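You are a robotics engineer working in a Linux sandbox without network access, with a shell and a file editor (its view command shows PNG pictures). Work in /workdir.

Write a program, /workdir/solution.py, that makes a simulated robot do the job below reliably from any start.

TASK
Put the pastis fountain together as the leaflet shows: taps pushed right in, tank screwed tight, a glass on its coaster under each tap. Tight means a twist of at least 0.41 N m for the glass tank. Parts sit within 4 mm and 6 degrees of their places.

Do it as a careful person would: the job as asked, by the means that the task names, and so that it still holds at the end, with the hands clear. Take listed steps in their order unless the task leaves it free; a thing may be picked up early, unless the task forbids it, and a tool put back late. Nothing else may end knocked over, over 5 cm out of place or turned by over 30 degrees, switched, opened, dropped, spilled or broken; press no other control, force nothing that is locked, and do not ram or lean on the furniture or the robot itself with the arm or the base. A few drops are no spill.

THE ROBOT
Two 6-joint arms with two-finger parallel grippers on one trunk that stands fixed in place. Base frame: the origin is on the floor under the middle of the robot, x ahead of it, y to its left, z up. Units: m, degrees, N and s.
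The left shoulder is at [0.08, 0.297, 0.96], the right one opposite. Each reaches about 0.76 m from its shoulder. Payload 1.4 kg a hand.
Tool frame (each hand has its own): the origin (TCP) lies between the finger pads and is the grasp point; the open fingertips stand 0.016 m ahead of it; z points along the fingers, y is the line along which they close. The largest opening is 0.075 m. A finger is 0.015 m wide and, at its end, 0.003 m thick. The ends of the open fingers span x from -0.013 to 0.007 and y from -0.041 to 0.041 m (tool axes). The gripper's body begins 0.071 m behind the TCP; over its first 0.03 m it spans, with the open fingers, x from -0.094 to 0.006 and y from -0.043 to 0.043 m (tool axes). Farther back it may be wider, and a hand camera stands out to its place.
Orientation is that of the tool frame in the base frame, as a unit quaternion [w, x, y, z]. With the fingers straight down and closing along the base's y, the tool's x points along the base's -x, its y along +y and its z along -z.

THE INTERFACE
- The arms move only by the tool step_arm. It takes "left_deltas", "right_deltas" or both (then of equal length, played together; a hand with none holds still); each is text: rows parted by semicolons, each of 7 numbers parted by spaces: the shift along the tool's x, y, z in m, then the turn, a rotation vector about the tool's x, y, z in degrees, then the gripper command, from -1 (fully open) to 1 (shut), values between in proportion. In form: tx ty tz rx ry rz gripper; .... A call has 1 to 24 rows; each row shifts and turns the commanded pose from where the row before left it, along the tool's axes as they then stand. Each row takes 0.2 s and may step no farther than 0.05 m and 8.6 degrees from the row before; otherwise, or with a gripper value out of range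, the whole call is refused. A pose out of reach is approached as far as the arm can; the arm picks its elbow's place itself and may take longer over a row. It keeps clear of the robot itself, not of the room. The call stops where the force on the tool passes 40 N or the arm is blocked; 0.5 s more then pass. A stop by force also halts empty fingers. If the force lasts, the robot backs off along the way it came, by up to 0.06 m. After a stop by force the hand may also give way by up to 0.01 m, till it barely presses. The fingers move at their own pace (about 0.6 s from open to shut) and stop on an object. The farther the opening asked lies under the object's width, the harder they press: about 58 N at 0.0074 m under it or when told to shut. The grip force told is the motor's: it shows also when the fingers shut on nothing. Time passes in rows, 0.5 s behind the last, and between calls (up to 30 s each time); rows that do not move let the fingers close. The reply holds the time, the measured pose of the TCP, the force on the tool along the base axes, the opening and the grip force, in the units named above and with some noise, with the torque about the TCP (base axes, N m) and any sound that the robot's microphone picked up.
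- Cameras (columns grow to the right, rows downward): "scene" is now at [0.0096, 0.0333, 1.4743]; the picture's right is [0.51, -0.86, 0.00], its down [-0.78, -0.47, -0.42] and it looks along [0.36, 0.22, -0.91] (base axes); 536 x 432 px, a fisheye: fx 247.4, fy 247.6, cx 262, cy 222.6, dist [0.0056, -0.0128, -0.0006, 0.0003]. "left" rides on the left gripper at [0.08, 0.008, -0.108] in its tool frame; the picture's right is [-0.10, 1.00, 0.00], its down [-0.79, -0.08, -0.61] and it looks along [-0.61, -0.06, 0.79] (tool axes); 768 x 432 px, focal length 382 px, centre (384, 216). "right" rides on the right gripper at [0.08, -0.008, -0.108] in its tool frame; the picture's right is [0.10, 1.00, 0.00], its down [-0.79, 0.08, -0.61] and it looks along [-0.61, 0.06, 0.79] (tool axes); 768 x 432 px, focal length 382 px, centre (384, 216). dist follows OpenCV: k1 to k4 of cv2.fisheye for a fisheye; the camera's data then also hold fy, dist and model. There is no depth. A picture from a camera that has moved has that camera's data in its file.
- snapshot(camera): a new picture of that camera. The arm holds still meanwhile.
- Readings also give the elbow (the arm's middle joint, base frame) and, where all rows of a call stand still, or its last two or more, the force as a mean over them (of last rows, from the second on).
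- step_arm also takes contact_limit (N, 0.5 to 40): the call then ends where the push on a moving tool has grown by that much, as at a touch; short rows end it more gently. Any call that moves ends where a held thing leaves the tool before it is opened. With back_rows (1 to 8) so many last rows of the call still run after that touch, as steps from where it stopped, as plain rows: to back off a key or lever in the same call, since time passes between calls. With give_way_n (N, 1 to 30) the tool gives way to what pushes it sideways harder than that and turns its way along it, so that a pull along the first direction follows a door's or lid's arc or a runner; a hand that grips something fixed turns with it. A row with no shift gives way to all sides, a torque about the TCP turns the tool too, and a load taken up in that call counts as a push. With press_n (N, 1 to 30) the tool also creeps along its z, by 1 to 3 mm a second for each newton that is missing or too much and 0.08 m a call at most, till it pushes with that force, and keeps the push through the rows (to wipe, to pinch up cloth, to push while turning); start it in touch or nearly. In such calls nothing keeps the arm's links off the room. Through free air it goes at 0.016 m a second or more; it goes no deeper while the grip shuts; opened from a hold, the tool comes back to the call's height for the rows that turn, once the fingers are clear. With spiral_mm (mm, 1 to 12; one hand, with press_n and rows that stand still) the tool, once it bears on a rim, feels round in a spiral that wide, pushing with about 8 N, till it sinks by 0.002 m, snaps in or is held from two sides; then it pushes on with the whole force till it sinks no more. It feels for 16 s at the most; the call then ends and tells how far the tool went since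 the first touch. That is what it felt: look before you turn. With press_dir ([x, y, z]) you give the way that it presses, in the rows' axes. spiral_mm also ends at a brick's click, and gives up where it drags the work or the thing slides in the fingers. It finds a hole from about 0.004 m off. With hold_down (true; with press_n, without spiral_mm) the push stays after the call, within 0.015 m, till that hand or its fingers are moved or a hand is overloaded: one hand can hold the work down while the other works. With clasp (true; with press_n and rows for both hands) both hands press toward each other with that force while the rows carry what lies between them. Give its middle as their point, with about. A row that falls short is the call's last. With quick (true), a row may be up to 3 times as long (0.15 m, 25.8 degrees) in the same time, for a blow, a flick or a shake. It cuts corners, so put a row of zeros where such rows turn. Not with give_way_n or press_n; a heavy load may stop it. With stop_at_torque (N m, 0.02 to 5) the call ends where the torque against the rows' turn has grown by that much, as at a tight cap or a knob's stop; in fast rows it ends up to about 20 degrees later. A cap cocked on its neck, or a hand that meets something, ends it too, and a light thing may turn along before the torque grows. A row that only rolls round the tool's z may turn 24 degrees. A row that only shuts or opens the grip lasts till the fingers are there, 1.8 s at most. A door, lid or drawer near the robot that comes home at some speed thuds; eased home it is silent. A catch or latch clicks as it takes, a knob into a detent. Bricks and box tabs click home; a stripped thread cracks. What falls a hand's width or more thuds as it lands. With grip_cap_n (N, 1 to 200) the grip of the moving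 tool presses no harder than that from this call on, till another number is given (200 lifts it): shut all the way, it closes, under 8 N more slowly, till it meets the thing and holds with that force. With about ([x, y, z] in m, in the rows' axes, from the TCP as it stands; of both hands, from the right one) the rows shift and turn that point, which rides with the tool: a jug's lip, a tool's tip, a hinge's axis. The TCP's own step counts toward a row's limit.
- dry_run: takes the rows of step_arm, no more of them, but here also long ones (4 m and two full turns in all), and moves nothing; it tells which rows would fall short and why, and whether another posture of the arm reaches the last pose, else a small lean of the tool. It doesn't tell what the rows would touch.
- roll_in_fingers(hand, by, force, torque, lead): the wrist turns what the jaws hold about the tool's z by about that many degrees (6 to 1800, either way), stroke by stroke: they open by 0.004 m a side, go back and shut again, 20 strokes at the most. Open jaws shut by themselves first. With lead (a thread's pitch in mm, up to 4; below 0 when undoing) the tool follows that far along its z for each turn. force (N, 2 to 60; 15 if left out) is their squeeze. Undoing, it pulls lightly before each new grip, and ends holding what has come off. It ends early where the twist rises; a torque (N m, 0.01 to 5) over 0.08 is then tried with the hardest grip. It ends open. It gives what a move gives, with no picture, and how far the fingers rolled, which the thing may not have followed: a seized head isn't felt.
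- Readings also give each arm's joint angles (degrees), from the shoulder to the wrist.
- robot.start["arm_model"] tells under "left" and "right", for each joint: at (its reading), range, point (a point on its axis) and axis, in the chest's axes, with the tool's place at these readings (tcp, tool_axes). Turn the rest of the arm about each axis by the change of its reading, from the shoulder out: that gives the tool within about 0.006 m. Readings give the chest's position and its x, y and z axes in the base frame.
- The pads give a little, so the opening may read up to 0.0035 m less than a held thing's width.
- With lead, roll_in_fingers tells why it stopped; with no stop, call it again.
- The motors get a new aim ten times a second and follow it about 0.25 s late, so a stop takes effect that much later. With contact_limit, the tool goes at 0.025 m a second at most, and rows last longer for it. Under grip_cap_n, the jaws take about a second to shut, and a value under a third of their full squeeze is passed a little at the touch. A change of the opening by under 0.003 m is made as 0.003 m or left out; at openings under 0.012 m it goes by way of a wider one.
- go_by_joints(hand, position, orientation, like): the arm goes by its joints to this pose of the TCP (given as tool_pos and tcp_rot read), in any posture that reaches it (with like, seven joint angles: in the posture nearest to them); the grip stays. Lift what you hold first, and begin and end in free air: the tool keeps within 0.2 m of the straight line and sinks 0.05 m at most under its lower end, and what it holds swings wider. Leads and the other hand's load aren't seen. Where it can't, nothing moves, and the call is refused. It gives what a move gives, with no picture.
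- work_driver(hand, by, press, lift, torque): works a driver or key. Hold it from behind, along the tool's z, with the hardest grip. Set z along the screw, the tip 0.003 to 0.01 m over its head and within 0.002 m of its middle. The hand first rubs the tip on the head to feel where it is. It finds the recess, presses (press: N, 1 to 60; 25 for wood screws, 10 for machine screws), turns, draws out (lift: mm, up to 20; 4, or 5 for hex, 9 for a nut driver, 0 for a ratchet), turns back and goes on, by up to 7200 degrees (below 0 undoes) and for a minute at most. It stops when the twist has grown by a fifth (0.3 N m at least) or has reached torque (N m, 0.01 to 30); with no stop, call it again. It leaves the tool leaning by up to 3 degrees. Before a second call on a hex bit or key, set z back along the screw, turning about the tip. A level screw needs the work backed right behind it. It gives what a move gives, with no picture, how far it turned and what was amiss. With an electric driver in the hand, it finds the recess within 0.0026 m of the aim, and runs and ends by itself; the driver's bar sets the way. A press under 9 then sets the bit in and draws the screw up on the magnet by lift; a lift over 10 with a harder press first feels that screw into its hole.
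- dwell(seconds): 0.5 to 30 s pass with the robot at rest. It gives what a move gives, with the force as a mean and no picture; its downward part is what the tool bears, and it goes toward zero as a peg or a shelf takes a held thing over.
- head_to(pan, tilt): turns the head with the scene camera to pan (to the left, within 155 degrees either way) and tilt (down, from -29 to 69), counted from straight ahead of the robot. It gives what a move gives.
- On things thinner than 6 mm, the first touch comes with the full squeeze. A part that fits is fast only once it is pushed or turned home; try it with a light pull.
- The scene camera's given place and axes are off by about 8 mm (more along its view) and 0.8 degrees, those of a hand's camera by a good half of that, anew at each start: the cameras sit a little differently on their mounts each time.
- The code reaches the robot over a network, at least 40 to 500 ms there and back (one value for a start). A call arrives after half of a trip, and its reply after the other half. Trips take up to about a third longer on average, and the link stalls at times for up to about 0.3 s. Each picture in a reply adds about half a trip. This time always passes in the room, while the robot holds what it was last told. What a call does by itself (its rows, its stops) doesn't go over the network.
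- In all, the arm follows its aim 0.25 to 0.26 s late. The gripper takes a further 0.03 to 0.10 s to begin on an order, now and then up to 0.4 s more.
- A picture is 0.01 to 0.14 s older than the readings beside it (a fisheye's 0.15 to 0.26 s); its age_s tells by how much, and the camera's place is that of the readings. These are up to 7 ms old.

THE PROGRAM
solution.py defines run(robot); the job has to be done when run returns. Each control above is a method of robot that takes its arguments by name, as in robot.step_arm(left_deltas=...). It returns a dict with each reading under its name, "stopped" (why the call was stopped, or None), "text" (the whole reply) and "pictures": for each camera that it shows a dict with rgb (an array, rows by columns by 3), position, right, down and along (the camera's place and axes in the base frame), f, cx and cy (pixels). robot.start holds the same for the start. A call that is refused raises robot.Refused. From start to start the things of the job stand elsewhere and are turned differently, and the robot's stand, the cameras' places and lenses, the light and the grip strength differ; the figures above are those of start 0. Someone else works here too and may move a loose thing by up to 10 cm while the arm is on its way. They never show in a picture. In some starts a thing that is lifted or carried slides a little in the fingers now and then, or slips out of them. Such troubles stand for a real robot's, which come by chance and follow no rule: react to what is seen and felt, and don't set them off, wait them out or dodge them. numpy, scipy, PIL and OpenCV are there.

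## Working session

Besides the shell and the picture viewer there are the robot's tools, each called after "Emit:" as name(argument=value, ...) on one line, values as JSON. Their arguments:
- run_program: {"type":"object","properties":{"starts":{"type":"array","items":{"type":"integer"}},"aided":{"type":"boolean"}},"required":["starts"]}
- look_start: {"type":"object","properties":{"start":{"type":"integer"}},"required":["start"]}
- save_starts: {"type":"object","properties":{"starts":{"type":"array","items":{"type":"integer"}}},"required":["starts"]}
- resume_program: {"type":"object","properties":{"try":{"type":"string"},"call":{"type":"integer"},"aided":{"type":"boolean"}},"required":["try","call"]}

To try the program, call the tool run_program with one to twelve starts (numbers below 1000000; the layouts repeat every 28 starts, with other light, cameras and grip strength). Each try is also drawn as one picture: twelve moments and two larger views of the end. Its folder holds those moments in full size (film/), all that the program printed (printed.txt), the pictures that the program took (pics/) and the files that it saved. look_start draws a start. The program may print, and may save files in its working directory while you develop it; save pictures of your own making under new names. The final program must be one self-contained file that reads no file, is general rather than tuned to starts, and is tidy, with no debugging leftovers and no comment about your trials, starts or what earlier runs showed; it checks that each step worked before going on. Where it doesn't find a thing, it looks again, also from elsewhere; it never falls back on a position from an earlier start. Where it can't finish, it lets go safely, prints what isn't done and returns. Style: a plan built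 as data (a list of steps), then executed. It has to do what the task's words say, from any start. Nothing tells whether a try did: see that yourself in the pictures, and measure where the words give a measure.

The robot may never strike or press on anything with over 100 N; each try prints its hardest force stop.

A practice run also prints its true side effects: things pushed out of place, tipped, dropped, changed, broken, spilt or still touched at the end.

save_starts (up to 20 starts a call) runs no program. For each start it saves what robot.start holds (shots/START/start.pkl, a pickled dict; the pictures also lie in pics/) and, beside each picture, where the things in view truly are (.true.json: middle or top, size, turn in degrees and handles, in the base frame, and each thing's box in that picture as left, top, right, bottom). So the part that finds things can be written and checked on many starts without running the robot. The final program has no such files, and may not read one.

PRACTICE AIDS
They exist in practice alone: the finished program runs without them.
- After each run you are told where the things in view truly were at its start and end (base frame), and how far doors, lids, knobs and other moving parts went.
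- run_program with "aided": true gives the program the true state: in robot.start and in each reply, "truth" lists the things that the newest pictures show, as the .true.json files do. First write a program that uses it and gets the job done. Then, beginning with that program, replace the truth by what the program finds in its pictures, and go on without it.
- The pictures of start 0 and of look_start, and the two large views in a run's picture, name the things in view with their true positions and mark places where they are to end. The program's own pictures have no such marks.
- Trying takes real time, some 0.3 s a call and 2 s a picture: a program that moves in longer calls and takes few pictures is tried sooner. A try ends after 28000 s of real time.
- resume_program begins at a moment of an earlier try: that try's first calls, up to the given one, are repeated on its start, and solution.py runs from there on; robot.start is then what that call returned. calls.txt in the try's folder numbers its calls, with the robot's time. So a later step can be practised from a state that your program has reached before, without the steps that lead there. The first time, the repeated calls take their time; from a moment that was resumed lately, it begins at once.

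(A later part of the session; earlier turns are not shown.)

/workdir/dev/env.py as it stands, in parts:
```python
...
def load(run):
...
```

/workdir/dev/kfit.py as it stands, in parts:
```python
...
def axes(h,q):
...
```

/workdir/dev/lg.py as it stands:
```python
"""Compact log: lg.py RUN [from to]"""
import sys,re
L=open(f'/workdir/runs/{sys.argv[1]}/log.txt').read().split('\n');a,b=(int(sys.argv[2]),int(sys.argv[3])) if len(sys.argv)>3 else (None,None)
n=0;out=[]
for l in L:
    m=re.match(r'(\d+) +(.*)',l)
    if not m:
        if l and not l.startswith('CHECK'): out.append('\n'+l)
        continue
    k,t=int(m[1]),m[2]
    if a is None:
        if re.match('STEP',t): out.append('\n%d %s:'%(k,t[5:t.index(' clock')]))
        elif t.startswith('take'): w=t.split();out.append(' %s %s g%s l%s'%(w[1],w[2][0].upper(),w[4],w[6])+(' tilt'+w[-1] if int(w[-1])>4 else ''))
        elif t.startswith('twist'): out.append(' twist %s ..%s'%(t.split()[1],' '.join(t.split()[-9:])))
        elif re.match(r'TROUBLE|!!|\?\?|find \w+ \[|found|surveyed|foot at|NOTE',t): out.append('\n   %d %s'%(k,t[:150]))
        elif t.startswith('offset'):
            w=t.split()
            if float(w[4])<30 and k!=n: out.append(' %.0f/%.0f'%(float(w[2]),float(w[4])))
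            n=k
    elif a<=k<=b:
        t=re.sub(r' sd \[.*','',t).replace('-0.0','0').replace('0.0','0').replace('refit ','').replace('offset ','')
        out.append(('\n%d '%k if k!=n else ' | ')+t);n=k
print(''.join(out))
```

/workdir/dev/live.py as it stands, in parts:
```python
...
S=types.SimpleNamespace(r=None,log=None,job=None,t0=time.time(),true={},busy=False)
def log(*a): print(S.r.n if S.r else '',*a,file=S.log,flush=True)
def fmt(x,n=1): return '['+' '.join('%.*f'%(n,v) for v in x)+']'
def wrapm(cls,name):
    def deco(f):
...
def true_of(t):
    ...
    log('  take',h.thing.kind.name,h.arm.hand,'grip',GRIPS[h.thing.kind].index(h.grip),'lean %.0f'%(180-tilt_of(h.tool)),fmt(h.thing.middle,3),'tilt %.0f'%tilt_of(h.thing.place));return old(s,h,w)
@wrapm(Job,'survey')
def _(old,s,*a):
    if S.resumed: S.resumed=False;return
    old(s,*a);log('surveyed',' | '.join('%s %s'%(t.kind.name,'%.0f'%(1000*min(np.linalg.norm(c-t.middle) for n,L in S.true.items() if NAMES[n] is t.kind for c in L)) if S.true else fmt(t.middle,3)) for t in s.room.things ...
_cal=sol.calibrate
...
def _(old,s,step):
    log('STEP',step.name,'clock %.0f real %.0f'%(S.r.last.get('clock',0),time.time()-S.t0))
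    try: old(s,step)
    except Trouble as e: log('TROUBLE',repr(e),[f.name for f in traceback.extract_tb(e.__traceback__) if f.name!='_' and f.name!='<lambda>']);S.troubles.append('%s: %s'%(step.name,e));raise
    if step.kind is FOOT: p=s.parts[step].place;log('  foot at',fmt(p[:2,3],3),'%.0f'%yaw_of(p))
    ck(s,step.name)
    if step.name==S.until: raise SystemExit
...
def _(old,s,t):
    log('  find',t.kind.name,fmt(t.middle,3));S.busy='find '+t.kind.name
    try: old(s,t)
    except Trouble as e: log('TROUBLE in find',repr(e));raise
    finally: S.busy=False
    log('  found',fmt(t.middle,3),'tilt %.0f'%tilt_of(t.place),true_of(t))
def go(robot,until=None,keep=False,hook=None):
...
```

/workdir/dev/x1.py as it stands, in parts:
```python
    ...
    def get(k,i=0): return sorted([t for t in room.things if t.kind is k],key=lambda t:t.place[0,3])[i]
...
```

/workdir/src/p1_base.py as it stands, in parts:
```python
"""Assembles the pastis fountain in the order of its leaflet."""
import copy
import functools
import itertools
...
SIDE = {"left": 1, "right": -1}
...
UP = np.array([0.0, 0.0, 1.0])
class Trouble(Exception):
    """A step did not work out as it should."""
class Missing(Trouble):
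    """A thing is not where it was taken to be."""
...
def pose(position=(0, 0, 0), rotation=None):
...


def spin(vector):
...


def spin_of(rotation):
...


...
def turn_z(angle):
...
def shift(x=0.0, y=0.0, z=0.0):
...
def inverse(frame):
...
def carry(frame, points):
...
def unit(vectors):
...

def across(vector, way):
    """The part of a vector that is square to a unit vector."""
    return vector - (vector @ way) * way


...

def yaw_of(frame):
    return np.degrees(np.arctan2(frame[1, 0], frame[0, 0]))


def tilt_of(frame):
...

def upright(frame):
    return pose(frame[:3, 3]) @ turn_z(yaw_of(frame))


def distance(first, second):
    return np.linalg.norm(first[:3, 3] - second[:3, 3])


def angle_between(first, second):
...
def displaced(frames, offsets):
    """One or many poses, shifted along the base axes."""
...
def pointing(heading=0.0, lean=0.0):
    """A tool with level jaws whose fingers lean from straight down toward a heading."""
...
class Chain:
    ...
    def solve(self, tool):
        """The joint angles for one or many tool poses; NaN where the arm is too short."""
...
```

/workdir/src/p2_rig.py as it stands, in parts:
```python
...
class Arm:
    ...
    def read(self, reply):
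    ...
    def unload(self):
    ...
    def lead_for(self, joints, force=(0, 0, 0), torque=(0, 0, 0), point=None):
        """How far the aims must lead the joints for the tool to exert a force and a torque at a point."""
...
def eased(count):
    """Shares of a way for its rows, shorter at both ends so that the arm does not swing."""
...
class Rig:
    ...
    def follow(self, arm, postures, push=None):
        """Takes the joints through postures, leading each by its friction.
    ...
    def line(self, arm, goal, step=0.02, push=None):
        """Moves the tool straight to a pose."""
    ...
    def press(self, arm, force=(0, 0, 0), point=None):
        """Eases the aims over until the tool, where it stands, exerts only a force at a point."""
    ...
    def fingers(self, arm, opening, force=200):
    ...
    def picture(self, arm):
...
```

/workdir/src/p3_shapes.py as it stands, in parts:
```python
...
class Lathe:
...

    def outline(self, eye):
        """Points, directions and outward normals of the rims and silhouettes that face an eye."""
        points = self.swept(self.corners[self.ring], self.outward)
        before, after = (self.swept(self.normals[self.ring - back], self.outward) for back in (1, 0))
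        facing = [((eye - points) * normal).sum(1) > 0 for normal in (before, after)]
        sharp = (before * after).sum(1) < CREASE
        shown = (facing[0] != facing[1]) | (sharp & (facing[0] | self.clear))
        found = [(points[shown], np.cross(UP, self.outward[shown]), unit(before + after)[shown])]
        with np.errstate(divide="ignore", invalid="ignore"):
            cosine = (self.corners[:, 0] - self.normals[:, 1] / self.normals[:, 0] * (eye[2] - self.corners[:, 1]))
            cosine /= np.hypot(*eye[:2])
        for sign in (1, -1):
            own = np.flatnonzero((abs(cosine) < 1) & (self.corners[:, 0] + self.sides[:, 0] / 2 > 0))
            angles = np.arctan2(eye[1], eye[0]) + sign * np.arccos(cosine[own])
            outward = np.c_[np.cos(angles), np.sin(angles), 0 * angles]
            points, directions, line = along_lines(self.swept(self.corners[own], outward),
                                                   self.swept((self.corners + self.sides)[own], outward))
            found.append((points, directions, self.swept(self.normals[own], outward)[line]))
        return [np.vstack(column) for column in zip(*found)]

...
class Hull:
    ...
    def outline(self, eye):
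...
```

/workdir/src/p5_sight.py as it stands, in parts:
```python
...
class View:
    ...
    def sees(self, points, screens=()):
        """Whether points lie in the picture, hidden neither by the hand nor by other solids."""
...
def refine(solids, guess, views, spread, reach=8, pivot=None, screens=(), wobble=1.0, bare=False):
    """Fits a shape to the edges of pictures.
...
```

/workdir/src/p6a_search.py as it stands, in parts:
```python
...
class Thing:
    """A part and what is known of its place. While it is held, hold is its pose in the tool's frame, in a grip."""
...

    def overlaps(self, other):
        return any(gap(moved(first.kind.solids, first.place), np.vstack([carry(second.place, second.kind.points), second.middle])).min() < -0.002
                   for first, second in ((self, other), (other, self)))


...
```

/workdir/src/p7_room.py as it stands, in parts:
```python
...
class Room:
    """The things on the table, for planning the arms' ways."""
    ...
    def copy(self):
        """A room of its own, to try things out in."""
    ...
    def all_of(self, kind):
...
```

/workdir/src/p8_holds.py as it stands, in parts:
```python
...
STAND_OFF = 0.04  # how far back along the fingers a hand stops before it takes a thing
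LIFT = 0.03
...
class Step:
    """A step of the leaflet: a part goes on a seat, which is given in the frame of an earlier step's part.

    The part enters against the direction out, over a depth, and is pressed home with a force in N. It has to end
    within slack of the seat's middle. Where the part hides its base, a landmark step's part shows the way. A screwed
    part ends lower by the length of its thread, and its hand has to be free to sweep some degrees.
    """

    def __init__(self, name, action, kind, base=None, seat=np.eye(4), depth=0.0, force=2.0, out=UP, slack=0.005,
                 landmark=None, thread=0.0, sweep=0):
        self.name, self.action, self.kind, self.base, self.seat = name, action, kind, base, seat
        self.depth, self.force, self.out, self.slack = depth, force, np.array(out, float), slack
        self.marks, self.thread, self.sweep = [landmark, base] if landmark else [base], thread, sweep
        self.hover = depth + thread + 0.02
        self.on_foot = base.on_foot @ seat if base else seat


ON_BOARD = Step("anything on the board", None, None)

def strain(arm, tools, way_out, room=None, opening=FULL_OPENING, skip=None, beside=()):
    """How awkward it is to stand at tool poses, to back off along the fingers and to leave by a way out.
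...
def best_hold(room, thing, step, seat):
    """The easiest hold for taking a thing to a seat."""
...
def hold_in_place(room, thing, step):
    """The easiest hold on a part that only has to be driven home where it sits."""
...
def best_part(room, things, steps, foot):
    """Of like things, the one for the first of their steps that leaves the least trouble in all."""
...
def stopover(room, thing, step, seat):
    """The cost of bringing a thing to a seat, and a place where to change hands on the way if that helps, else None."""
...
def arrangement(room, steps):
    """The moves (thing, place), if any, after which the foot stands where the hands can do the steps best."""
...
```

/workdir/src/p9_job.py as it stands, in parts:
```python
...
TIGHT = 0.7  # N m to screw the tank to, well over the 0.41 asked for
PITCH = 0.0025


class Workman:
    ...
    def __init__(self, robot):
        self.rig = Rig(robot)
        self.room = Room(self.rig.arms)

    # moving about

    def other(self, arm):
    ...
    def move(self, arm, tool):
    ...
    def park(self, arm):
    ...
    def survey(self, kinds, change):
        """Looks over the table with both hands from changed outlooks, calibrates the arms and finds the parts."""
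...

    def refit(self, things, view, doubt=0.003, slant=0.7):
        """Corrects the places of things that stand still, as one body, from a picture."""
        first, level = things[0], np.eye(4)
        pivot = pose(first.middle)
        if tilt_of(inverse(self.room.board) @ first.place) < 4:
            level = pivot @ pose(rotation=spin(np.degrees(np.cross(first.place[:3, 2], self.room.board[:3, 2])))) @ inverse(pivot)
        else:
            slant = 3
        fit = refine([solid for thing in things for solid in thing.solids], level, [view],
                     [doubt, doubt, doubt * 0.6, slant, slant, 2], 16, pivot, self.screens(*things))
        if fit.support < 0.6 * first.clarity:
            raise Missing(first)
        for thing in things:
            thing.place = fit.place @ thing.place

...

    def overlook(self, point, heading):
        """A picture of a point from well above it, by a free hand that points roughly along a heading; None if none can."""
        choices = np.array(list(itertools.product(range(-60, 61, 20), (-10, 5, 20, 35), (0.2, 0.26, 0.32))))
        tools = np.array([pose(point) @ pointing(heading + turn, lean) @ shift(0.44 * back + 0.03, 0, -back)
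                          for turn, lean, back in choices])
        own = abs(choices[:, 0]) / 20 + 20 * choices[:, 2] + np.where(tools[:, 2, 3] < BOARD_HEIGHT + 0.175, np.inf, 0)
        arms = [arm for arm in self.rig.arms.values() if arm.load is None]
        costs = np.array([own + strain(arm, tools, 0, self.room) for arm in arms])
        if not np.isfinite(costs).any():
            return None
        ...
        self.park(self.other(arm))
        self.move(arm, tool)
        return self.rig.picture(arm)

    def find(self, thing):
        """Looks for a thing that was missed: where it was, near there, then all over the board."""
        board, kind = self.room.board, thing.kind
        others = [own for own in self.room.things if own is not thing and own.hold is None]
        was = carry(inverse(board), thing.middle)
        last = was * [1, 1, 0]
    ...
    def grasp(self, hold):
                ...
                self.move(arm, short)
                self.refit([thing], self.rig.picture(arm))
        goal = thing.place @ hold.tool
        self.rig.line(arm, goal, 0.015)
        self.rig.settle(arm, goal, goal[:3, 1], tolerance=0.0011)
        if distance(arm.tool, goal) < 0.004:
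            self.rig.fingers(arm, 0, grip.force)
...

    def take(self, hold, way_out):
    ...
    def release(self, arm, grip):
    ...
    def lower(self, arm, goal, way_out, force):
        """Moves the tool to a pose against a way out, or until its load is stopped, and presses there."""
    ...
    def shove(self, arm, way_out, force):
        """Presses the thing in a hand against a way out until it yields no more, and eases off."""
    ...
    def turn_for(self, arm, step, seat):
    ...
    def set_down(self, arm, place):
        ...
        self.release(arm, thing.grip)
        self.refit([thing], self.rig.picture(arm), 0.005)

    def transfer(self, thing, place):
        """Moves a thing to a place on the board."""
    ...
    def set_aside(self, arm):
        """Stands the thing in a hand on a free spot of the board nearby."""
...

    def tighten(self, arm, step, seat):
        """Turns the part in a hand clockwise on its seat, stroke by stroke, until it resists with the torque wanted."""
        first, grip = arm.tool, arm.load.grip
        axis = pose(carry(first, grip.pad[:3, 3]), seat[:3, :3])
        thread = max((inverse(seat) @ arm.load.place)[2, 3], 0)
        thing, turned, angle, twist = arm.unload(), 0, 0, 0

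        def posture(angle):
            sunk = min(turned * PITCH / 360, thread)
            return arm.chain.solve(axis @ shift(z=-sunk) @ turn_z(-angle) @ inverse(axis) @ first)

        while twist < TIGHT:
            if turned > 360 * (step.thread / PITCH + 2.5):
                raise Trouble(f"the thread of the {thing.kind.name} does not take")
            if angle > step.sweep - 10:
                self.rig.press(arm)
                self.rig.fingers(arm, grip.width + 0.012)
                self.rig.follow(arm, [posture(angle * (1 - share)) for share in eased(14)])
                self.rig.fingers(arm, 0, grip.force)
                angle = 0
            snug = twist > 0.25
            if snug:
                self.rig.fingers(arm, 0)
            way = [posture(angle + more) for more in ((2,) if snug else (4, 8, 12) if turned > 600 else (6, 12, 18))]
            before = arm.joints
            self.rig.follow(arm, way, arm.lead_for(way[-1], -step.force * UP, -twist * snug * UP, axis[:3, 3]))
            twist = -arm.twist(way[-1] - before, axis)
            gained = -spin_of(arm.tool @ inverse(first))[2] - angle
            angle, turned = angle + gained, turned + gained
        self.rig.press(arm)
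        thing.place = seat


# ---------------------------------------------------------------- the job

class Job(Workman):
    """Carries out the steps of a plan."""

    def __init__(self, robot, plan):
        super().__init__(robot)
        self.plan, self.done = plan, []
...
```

```bash
cd /workdir && python3 - <<'E'
def sub(f,a,b):
    s=open(f).read();assert s.count(a)==1,(f,a,s.count(a));open(f,'w').write(s.replace(a,b))
def cut(f,a,b,new):
    s=open(f).read();i=s.index(a);j=s.index(b,i) if b else len(s);open(f,'w').write(s[:i]+new+s[j:])
f='src/p1_base.py'
cut(f,'def across(','def yaw_of','''def square_to(vector, way):
    """The part of a vector that is square to a unit vector."""
    return vector - (vector @ way) * way


''')
cut(f,'def upright(','def distance','')
sub(f,'import copy\n','import collections\nimport contextlib\nimport copy\n')
f='src/p8_holds.py'
cut(f,'    The part enters against','ON_BOARD = ','''    The part enters against the direction out, over a depth, and is pressed home with a force in N. It may end up to
    proud out of the seat, and up to slack aside. Where the part hides its base, a landmark step's part shows the way.
    A screwed part ends lower by the length of its thread, and its hand has to be free to sweep some degrees.
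    """

    def __init__(self, name, action, kind, base=None, seat=np.eye(4), depth=0.0, force=2.0, out=UP, proud=0.0035,
                 slack=0.005, landmark=None, thread=0.0, sweep=0):
        self.name, self.action, self.kind, self.base, self.seat = name, action, kind, base, seat
        self.depth, self.force, self.out, self.proud, self.slack = depth, force, np.array(out, float), proud, slack
        self.marks, self.thread, self.sweep = [landmark, base] if landmark else [base], thread, sweep
        self.hover = depth + thread + 0.02
        self.on_foot = base.on_foot @ seat if base else seat

    @property
    def nose(self):
        """The middle of the part's leading end."""
        return self.out * (self.kind.points @ self.out).min()


''')
f='src/p6a_search.py'
sub(f,'''    def overlaps(self''','''    def outline(self, eye):
        return carry(self.place, outline(self.shape, carry(inverse(self.place), eye))[0])

    def overlaps(self''')
f='src/p9_job.py'
sub(f,'''PITCH = 0.0025
''','''PITCH = 0.0025
DOUBT = np.array([0.003, 0.003, 0.0018, 0.7, 0.7, 2])  # of the place of a thing that stands: m and degrees
''')
cut(f,'    def refit(self','    def overlook(','''    def refit(self, things, views, doubt=DOUBT, axes=np.eye(3)):
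        """Corrects the places of things that stand still, as one body; doubt is given along and about some axes."""
        first, level = things[0], np.eye(4)
        if tilt_of(inverse(self.room.board) @ first.place) < 4:
            lean = spin(np.degrees(np.cross(first.place[:3, 2], self.room.board[:3, 2])))
            level = pose(first.middle, lean) @ pose(-first.middle)
        else:
            doubt = np.maximum(doubt, [0, 0, 0, 3, 3, 0])
        fit = refine([solid for thing in things for solid in thing.solids], level, views, doubt, 16,
                     pose(first.middle, axes), self.screens(*things))
        if fit.support < 0.6 * first.clarity:
            raise Missing(first)
        for thing in things:
            thing.place = fit.place @ thing.place

    def refit_load(self, arm, view):
        """Corrects the pose of the thing in a hand, which may have slid; returns False if other things hide it."""
        thing = arm.load
        screens, points = self.screens(thing), thing.outline(view.eye)
        if view.sees(points, screens).sum() < 0.8 * view.sees(points).sum():
            return False
        doubt = np.array([0.002, 0.0005, 0.002, 1.5, 4, 2] if view.arm is arm else [0.002, 0.002, 0.002, 2, 3, 2])
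        close, wide = (refine(thing.shape, thing.place, [view], doubt * widen, 14 * widen, arm.tool @ thing.grip.pad, screens)
                       for widen in (1, 3))
        fit = wide if wide.support > close.support + 0.04 else close
        if fit.support < 0.45 * thing.clarity:
            raise Trouble(f"the {thing.kind.name} does not show in the hand")
        thing.place, thing.hold = fit.place, inverse(arm.tool) @ fit.place
        return True

    def posts(self, arm, things, way, beside):
        """Tool poses that show things from the side of a way, their costs and their lines of sight.

        They keep clear of some postures of the other arm.
        """
        middle, view, screens = things[0].middle, copy.copy(arm.view), self.screens(*things)
        tools = np.array([shift(*middle) @ turn_z(SIDE[arm.hand] * -heading) @ shift(-back, 0, 0.035) @ pointing(0, lean)
                          for heading in range(-30, 151, 15) for back in (0.08, 0.11, 0.14, 0.18) for lean in (15, 30, 45, 60)])
        sights = middle - (tools @ arm.mount)[:, :3, 3]
        costs = strain(arm, tools, 0, self.room, beside=beside) + 20 * np.linalg.norm(sights, axis=1) + 4 * abs(unit(sights) @ way)
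        for index in np.flatnonzero(np.isfinite(costs)):
            view.camera, view.width = tools[index] @ arm.mount, FULL_OPENING
            costs[index] += sum(6 * (1 - view.sees(thing.outline(view.eye), screens).mean()) for thing in things)
        return tools, costs, unit(sights)

    def watch(self, things, way, beside=()):
        """Pictures of things from the side of a way, by a free hand that stays where it took the last one.

        Given the postures that the other arm will work in, a first picture from elsewhere tells the distance.
        """
        choices = [(arm, *self.posts(arm, things, way, beside)) for arm in self.rig.arms.values() if arm.load is None]
        arm, tools, costs, sights = min(choices, key=lambda own: own[2].min())
        if not np.isfinite(costs.min()):
            raise Trouble(f"the {things[0].kind.name} cannot be seen from the side")
        chosen = [np.argmin(costs)]
        if len(beside):
            costs = self.posts(arm, things, way, beside[:1])[1] + np.where(sights @ sights[chosen[0]] < 0.6, 0, np.inf)
            chosen = [np.argmin(costs)] * bool(np.isfinite(costs.min())) + chosen
        else:
            self.park(self.other(arm))
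        return [self.picture_from(arm, tools[index]) for index in chosen]

    def picture_from(self, arm, tool):
        self.move(arm, tool)
        if arm.opening != FULL_OPENING:
            self.rig.fingers(arm, FULL_OPENING)
        return self.rig.picture(arm)

''')
sub(f,'''        self.move(arm, tool)
        return self.rig.picture(arm)

    def find(self, thing):
        """Looks for a thing that was missed: where it was, near there, then all over the board."""
        board, kind = self.room.board, thing.kind
        others = [own for own in self.room.things if own is not thing and own.hold is None]
''','''        return self.picture_from(arm, tool)

    def find(self, thing):
        """Looks for a thing that was missed: where it was, near there, then all over the board."""
        board, kind = self.room.board, thing.kind
        others = [own for own in self.room.things if own not in self.lost and own.hold is None]
''')
sub(f,'''        self.room = Room(self.rig.arms)
''','''        self.room = Room(self.rig.arms)
        self.lost = []  # things that have to be looked for
''')
sub(f,"self.refit([thing], self.rig.picture(arm))\n","self.refit([thing], [self.rig.picture(arm)])\n")
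sub(f,"self.refit([thing], self.rig.picture(arm), 0.005)","self.refit([thing], [self.rig.picture(arm)], 1.6 * DOUBT)")
sub(f,"if distance(arm.tool, goal) < 0.004:","if distance(arm.tool, goal) < 0.003 + 0.05 * grip.width:")
cut(f,'    def tighten(','',open('/dev/stdin').read() if 0 else '''    def tighten(self, arm, step, seat):
        """Turns the part in a hand clockwise on its seat, stroke by stroke; returns whether it got tight."""
        first, grip = arm.tool, arm.load.grip
        axis = pose(carry(first, grip.pad[:3, 3]), seat[:3, :3])
        thread = max((inverse(seat) @ arm.load.place)[2, 3], 0)
        thing, turned, angle, twist = arm.unload(), 0, 0, 0

        def sunk():
            return min(turned * PITCH / 360, thread)

        def posture(angle):
            return arm.chain.solve(axis @ shift(z=-sunk()) @ turn_z(-angle) @ inverse(axis) @ first)

        while twist < TIGHT and turned < 360 * (step.thread / PITCH + 2):
            if angle > step.sweep - 10:
                self.rig.press(arm)
                self.rig.fingers(arm, grip.width + 0.012)
                self.rig.follow(arm, [posture(angle * (1 - share)) for share in eased(14)])
                self.rig.fingers(arm, 0, grip.force)
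                angle = 0
            snug = twist > 0.25
            if snug:
                self.rig.fingers(arm, 0)
            way = [posture(angle + more) for more in ((2,) if snug else (4, 8, 12) if turned > 600 else (6, 12, 18))]
            before = arm.joints
            self.rig.follow(arm, way, arm.lead_for(way[-1], -step.force * UP, -twist * snug * UP, axis[:3, 3]))
            twist = -arm.twist(way[-1] - before, axis)
            gained = -spin_of(arm.tool @ inverse(first))[2] - angle
            angle, turned = angle + gained, turned + gained
            thing.place = seat @ shift(z=thread - sunk())
        self.rig.press(arm)
        thing.place = seat @ shift(z=thread * (twist < TIGHT))
        return twist >= TIGHT


# ---------------------------------------------------------------- putting a part into its seat

APPROACH = (0.0105, 0.007, 0.0035, -0.0005, -0.006, -0.0065, -0.007, -0.0075)  # heights over the seat's mouth


class Insertion:
    """Puts the thing in a hand into a step's seat, in a given turn, as the camera of a watching hand guides it."""

    def __init__(self, job, arm, step, turn, watcher):
        self.job, self.rig, self.arm, self.step, self.turn, self.watcher = job, job.rig, arm, step, turn, watcher
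        self.thing = arm.load
        self.probe = np.zeros(3)  # how far aside of the seat's middle the part is offered

    def tool_at(self, out):
        step = self.step
        return self.job.seat(step) @ pose(step.out * (step.thread + out) + self.probe) @ self.turn @ inverse(self.thing.hold)

    def stray(self):
        """How far the part's leading end is aside of its line."""
        nose = carry(self.thing.hold, self.step.nose)
        return square_to(carry(self.arm.tool, nose) - carry(self.tool_at(0), nose), self.job.way_out(self.step))

    def look(self):
        view = self.rig.picture(self.watcher)
        shown = self.job.refit_load(self.arm, view)
        self.job.sight(self.step, [view], self.watcher is not self.arm)
        return shown

    def back_off(self):
        self.rig.line(self.arm, self.tool_at(self.step.depth + 0.016), 0.009)

    def approach(self):
        """Brings the part into the mouth in short moves, each of which makes up for how the ones before strayed.

        On the rim that draws it toward the middle. Returns the offset that the aims need, or None if it stays there.
        """
        step, offset = self.step, np.zeros(3)
        for height in APPROACH:
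            self.rig.line(self.arm, displaced(self.tool_at(max(step.depth + height, -0.001)), offset), 0.005, push=0)
            offset = np.clip(offset - (0.5 if height > -0.005 else 1.0) * self.stray(), -0.007, 0.007)
            self.look()
            entered = self.job.offset(step)[0] - step.thread < max(step.depth - 0.0035, 0.002)
            if entered or height < -0.005 and np.linalg.norm(self.stray()) < 0.0014:
                return offset
        return None

    def tries(self):
        """Offers the part until it is home; after some misses it is offered a little aside, each time another way."""
        step, arm = self.step, self.arm
        for attempt in range(8):
            if not self.look() and attempt % 3 == 0:
                self.rig.line(arm, shift(z=0.045) @ arm.tool)
                self.job.refit_load(arm, self.rig.picture(self.watcher))
                self.back_off()
            self.probe = spin(137 * attempt * step.out) @ [0, 0.0018 * (attempt > 2), 0]
            offset = self.approach()
            if offset is not None:
                self.job.lower(arm, displaced(self.tool_at(0), offset), self.job.way_out(step), step.force)
                self.look()
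                out, aside, _ = self.job.offset(step)
                if out - step.thread < 0.002 + 0.2 * step.depth and aside < step.slack + 0.0004 * attempt:
                    return
            self.back_off()
        raise Trouble(f"the {step.kind.name} does not go into its seat")

    def run(self):
        """Leaves the hand holding the part in its seat, or else clear of it."""
        self.job.move(self.arm, self.tool_at(self.step.depth + 0.02))
        try:
            self.tries()
        except Trouble:
            if self.arm.load:
                self.back_off()
            raise


# ---------------------------------------------------------------- the job

SURVEY_CHANGES = [(0, 0, 0, 0, 0), (0.04, 0.02, -0.01, -10, 0), (0.01, -0.04, 0.02, 12, 4)]
TRIES = 6


class Job(Workman):
    """Carries out the steps of a plan."""

    def __init__(self, robot, plan):
        super().__init__(robot)
        self.plan, self.done = plan, []
        self.parts = {}  # the thing that was chosen for each step
        self.setbacks = collections.Counter()

    # parts and their seats

    def seat(self, step):
        return self.parts[step.base].place @ step.seat

    def way_out(self, step):
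        return self.seat(step)[:3, :3] @ step.out

    def offset(self, step):
        """How far a step's part is out of its seat, aside of it and turned from it."""
        error = inverse(self.seat(step)) @ self.parts[step].place
        away = carry(error, step.nose) - step.nose
        turned = min(angle_between(error, turn) for turn in step.kind.turns) if step.kind.period else tilt_of(error)
        return away @ step.out, np.linalg.norm(square_to(away, step.out)), turned

    def at_seat(self, step):
        out, aside, _ = self.offset(step)
        return -0.006 < out < step.hover and aside < 0.012

    def lodged(self, step):
        """Whether a step's part sits in its seat so deep that it must not be pulled, only driven farther."""
        return (step in self.parts and self.parts[step].hold is None and self.at_seat(step)
                and self.offset(step)[0] < max(step.depth / 2, step.thread - 0.001))

    def sight(self, step, views, same_distance=False):
        """Corrects the place of all that is assembled from what pictures show around a step's seat."""
        marks, before = [self.parts[own] for own in step.marks], self.seat(step)
        doubt = DOUBT * [0.05 if same_distance else 1, 1, 1, 1, 1, 1]
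        bearing = np.degrees(np.arctan2(*(marks[0].middle - views[-1].eye)[1::-1]))
        self.refit(marks, views, doubt, spin(bearing * UP))
        for own in {*self.done, step}:
            if self.parts[own] not in marks and self.parts[own].hold is None:
                self.parts[own].place = displaced(self.parts[own].place, (self.seat(step) - before)[:3, 3])

    def check(self, step, view):
        """Raises unless a picture shows a step's part in its seat."""
        thing, doubt = self.parts[step], np.array([0.002, 0.002, 0.0012, 2, 2, 2])
        self.sight(step, [view])
        if step.action is not Job.fit and self.lodged(step):
            thing.place = self.seat(step) @ pose(step.out * self.offset(step)[0] / 2)
            doubt[:3] = 0.0004 + 0.003 * step.out
        self.refit([thing], [view], doubt, self.seat(step)[:3, :3])
        out, aside, turned = self.offset(step)
        lenience = 0.0004 * self.setbacks[step]
        if out > step.proud + lenience or aside > step.slack + 0.0015 + lenience / 2 or turned > 5.5:
            raise Trouble(f"the {step.kind.name} is not in its seat")
        if thing.kind.period:
            thing.place = min(thing.place @ thing.kind.turns, key=lambda own: angle_between(own, self.seat(step)))

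    def check_from_side(self, step, arm):
        """Checks a step from where the hand that did it stands if that shows the joint from the side, else from there."""
        things, way_out = [self.parts[step.base], self.parts[step]], self.way_out(step)
        square = abs(unit(self.seat(step)[:3, 3] - (arm.tool @ arm.mount)[:3, 3]) @ way_out) < 0.3
        self.check(step, self.rig.picture(arm) if square else self.watch(things, way_out)[0])

    # getting hold of a step's part

    def choose(self, step):
        if step not in self.parts:
            steps = [own for own in self.plan if own.kind is step.kind and own not in self.parts]
            things = [thing for thing in self.room.all_of(step.kind) if thing not in self.parts.values()]
            self.parts[step] = best_part(self.room, things, steps, self.parts[self.plan[0]].place)
        return self.parts[step]

    def free_hands(self):
        for arm in self.rig.arms.values():
            if arm.load:
                self.set_aside(arm)

    def fetch(self, step):
        """Gets a step's part into a hand; returns that arm and the turn in which to seat the part."""
        for arm in self.rig.arms.values():
            if arm.load and arm.load is self.parts.get(step):
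                with contextlib.suppress(Trouble):
                    self.park(self.other(arm))
                    return arm, self.turn_for(arm, step, self.seat(step))
        self.free_hands()
        thing = self.choose(step)
        place = None if self.at_seat(step) else stopover(self.room, thing, step, self.seat(step))[1]
        if place is not None:
            self.transfer(thing, place)
        hold = best_hold(self.room, thing, step, self.seat(step))
        self.take(hold, self.way_out(step) * step.hover if self.at_seat(step) else LIFT * UP)
        return hold.arm, self.turn_for(hold.arm, step, self.seat(step))

    def grasp_in_place(self, step):
        self.free_hands()
        hold = hold_in_place(self.room, self.parts[step], step)
        self.grasp(hold)
        return hold.arm

    # the actions of the plan

    def stand(self, step):
        """Stands the foot where the hands can do the later steps."""
        self.free_hands()
        self.parts = {step: self.room.all_of(FOOT)[0]}
        for thing, place in arrangement(self.room, self.plan[1:]):
            self.transfer(thing, place)

    def fit(self, step):
        """Takes a part and puts it on its seat."""
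        arm, turn = self.fetch(step)
        Insertion(self, arm, step, turn, arm).run()
        self.release(arm, arm.load.grip)
        self.check(step, self.rig.picture(arm))

    def plug(self, step):
        """Takes a tap and pushes it right in."""
        if self.lodged(step):
            arm = self.grasp_in_place(step)
            self.shove(arm, self.way_out(step), step.force)
        else:
            arm, turn = self.fetch(step)
            Insertion(self, arm, step, turn, arm).run()
        self.release(arm, arm.load.grip)
        self.check_from_side(step, arm)

    def screw(self, step):
        """Takes the tank, sets it on the thread while the other hand's camera watches, and turns it tight."""
        if self.lodged(step):
            arm = self.grasp_in_place(step)
        else:
            arm, turn = self.fetch(step)
            seated = self.seat(step) @ turn
            sweep = np.array([seated @ turn_z(-share * step.sweep) @ inverse(arm.load.hold) for share in (0, 0.5, 1)])
            views = self.watch([self.parts[step.base], Thing(step.kind, seated)], UP, [arm.joints, *arm.chain.solve(sweep)])
            self.sight(step, views)
            Insertion(self, arm, step, turn, self.other(arm)).run()
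        grip = arm.load.grip
        tight = self.tighten(arm, step, self.seat(step))
        self.release(arm, grip)
        self.check_from_side(step, arm)
        if not tight:
            raise Trouble(f"the {step.kind.name} does not get tight")

    # running the plan

    def look_over(self):
        """Surveys the table, and again from other outlooks while something is not found."""
        for change in SURVEY_CHANGES[:-1]:
            with contextlib.suppress(Trouble):
                return self.survey([step.kind for step in self.plan], change)
        return self.survey([step.kind for step in self.plan], SURVEY_CHANGES[-1])

    def riders(self, thing):
        """The parts that have been put on a thing, each with its step."""
        found = []
        for step in self.done:
            if step.base and self.parts[step.base] in [thing, *(self.parts[own] for own in found)]:
                found.append(step)
        return found

    def recover(self):
        """Gets empty hands clear, finds what is lost and takes back the steps that no longer hold."""
        for arm in self.rig.arms.values():
            if arm.load is None and arm.opening == 0:
                self.rig.fingers(arm, min(arm.width + 0.02, FULL_OPENING))
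                with contextlib.suppress(Trouble):
                    self.rig.line(arm, arm.tool @ shift(z=-STAND_OFF))
        while self.lost:
            thing, before = self.lost[0], self.lost[0].place
            riders = self.riders(thing)
            self.lost += [self.parts[step] for step in riders if self.parts[step] not in self.lost]
            self.find(thing)
            if thing.kind.period:
                thing.place = min(thing.place @ thing.kind.turns, key=lambda own: angle_between(own, before))
            self.lost.remove(thing)
            for step in riders:
                self.parts[step].place = self.seat(step)
                if distance(thing.place, before) < 0.008:
                    self.lost.remove(self.parts[step])
            self.done = [step for step in self.done if not step.base or self.at_seat(step)]
            if thing.kind is FOOT and len(self.done) == 1:
                self.done = []

    def perform(self, step):
        self.recover()
        if step is self.next_step():
            step.action(self, step)
            self.done.append(step)

    def next_step(self):
        return next((step for step in self.plan if step not in self.done), None)

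    def work(self):
        self.look_over()
        while step := self.next_step():
            try:
                self.perform(step)
            except (Trouble, ValueError) as trouble:
                self.setbacks[step] += 1
                if self.setbacks[step] == TRIES:
                    raise Trouble(trouble) from trouble
                if isinstance(trouble, Missing) and trouble.thing not in self.lost:
                    self.lost.append(trouble.thing)

    def leave(self):
        """Puts down whatever is held and draws the hands back."""
        for arm in self.rig.arms.values():
            with contextlib.suppress(Trouble):
                if arm.load:
                    self.set_aside(arm)
                self.park(arm)

    def run(self):
        try:
            self.work()
        except Trouble as trouble:
            print(f"Stopped because {trouble}.")
            print("Not done:", ", ".join(step.name for step in self.plan if step not in self.done))
        else:
            print("The fountain is assembled.")
        if self.room.board is not None:
            self.leave()


def leaflet():
    """The steps of the leaflet, in its order."""
    foot = Step("foot", Job.stand, FOOT)
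    coasters = [Step(f"{name} coaster", Job.fit, COASTER, foot, shift(x, 0, 0.018), depth=0.001, slack=0.002)
                for name, x in (("first", 0.072), ("second", -0.072))]
    glasses = [Step(f"{name} glass", Job.fit, GLASS, coaster, shift(z=0.004), depth=0.01, slack=0.0018, landmark=foot)
               for name, coaster in zip(("first", "second"), coasters)]
    block = Step("tap block", Job.fit, BLOCK, foot, shift(z=0.122), depth=0.017, force=3)
    taps = [Step(f"{name} tap", Job.plug, TAP, block, turn_z(yaw) @ shift(0.028, 0, 0.012), depth=0.017, force=8,
                 out=(1, 0, 0), proud=0.0016) for name, yaw in (("first", 0), ("second", 180))]
    seal = Step("seal", Job.fit, SEAL, block, shift(z=0.027), depth=0.013)
    tank = Step("tank", Job.screw, TANK, block, shift(z=0.0314), depth=0.003, slack=0.002, thread=0.0075, sweep=75)
    sieve = Step("sieve", Job.fit, SIEVE, tank, shift(z=0.071), depth=0.029)
    lid = Step("lid", Job.fit, LID, sieve, shift(z=0.0365), depth=0.0065, landmark=tank)
    return [foot, *coasters, *glasses, block, *taps, seal, tank, sieve, lid]


def run(robot):
    Job(robot, leaflet()).run()
''')
# dev logging
f='dev/live.py'
sub(f,"@wrapm(Job,'survey')","""@wrapm(Insertion,'stray')
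def _(old,s):
    v=old(s)
    if S.r.log[-1][0]!='snapshot': log('   stray',fmt(v*1000))
    return v
@wrapm(Insertion,'approach')
def _(old,s):
    n=S.r.n;o=old(s);log('  approach',(S.r.n-n)//2,'RIM' if o is None else fmt(o*1000));return o
@wrapm(Job,'check')
def _(old,s,step,v):
    log('  check',v.arm.hand);return old(s,step,v)
@wrapm(Job,'survey')""")
sub(f,"""    old(s,*a);log('surveyed'""","""    try: old(s,*a)
    except Trouble as e: log('TROUBLE in survey',e);S.troubles.append(str(e));raise
    log('surveyed'""")
sub(f,"""    except Trouble as e: log('TROUBLE',repr(e),[f.name for f in traceback.extract_tb(e.__traceback__) if f.name!='_' and f.name!='<lambda>']);""","""    except (Trouble,ValueError) as e: log('TROUBLE',repr(e),'>'.join([f.name for f in traceback.extract_tb(e.__traceback__) if f.name!='_' and f.name!='<lambda>'][1:]));""")
sub(f,"""    if step.kind is FOOT: p=""","""    if step not in s.done: return
    if step.kind is FOOT: p=""")
sub(f,"tilt_of(t.place),true_of(t))","tilt_of(t.place),(true_of(t) or {}).get('centre'))")
open('dev/lg.py','w').write('''"""Compact log: lg.py RUN [from to]"""
import sys,re,glob
def show(path,a,b):
    L=open(path).read().split('\\n');n=0;out=[];chk=0;last=''
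    for l in L:
        m=re.match(r'(\\d+) +(.*)',l)
        if not m:
            if l and not l.startswith('CHECK') and a is None and ('File' in l or not l.startswith(' ')) and 'live.py' not in l: out.append('\\n'+l.replace('/workdir/src/','')[:150])
            continue
        k,t=int(m[1]),m[2]
        if a is None:
            if re.match('STEP',t): out.append(' | %d %s:'%(k,t[5:t.index(' clock')].replace('first ','1').replace('second ','2').replace('tap block','block')))
            elif t.startswith('take'): w=t.split();out.append(' %s%s%s/%s'%(w[1][:2],w[2][0].upper(),w[6],w[4])+(' tilt'+w[-1] if int(w[-1])>4 else ''))
            elif t.startswith('twist'): out.append(' twist %s ..%s'%(t.split()[1],' '.join(t.split()[-6:])))
            elif t.startswith('approach'): w=t.split();out.append(' a%s%s'%(w[1],'X' if w[2]=='RIM' else ''))
            elif t.startswith('foot at'): out.append(t[7:])
            elif t.startswith('surveyed'): out.append('%d survey max err %s'%(k,max(int(x.split()[-1]) for x in t.split('|')) if '[' not in t else '?'))
            elif re.match(r'TROUBLE|!!|\\?\\?|find \\w+ \\[|found|NOTE',t): out.append('\\n   %d %s\\n'%(k,t[:150]))
            elif t.startswith('check'): chk=1
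            elif t.startswith('offset') and chk:
                w=t.split();last=' =%.1f/%.1f'%(float(w[2]),float(w[4]))+(' (%s)'%' '.join('%.0f'%float(x.strip('[]')) for x in w[8:11]).replace('-0','0') if len(w)>8 else '')
                if out[-1].startswith(' ='): out.pop()
                out.append(last)
            if re.match('STEP|TROUBLE',t): chk=0
        elif a<=k<=b:
            t=re.sub(r' sd \\[.*','',t).replace('-0.0 ','0 ').replace('refit ','').replace('offset ','')
            if t!=last: out.append(('\\n%d '%k if k!=n else ' | ')+t)
            n=k;last=t
    print(''.join(out).replace('\\n\\n','\\n'))
a,b=(int(sys.argv[2]),int(sys.argv[3])) if len(sys.argv)>3 else (None,None)
for p in sorted(glob.glob(f'/workdir/runs/{sys.argv[1]}{"" if "_" in sys.argv[1] else "_*"}/log.txt')):
    if '_' not in sys.argv[1]: print('==',p.split('/')[3][4:],end=' ')
    show(p,a,b)
''')
E
cat dev/plan28.py | head -30
```

```text
from e2 import *
def paint(things,board,extra=(),S=430):
    im=np.full((int(.42*S),int(.95*S),3),255,np.uint8);P=lambda p:np.c_[(board[1,3]+.475-p[:,1])*S,(board[0,3]+.19-p[:,0])*S].astype(np.int32)
    cv2.polylines(im,[cv2.convexHull(P(carry(board,BOARD.corners)))],1,(0,150,200))
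    col={FOOT:(90,90,90),COASTER:(200,60,0),GLASS:(200,200,0),BLOCK:(0,0,0),TAP:(0,0,220),SEAL:(0,0,120),TANK:(0,160,0),SIEVE:(160,0,160),LID:(0,120,255)}
    for k,pl in things: cv2.fillConvexPoly(im,cv2.convexHull(P(carry(pl,k.points))),col.get(k,(180,180,180)))
    for k,pl in extra: cv2.polylines(im,[cv2.convexHull(P(carry(pl,k.points)))],1,(0,0,255))
    for y in(.3,0,-.3): cv2.circle(im,tuple(P(np.array([[.4,y]]))[0].tolist()),2,(0,0,0),-1)
    return im
def layout(s):
    T=[t for t in truth(s) if t['name'] in NAMES];L=[(NAMES[t['name']],from_truth(t)) for t in T];B=[p for k,p in L if k is BOARD]
    tp=np.mean([p[:3,3] for k,p in L if k is TAP],0);se=[p[:3,3] for k,p in L if k is SEAL]
    if B and se and '-v' in sys.argv: print(s,np.round(np.array([carry(inverse(B[0]),p[:3,3]) for k,p in L if k in(TAP,SEAL)]).ravel()*1000),len(L))
    return [(k,p) for k,p in L if k is not BOARD],B[0] if B else shift(tp[0]+.075,tp[1]+.27,.742)
if __name__=='__main__':
    I=[]
    for s in range(28):
        L,B=layout(s);im=paint(L,B);cv2.putText(im,'%d x%.2f'%(s,B[0,3]),(2,12),0,.45,(0,0,0));I.append(im)
    tile(I,1640)
```

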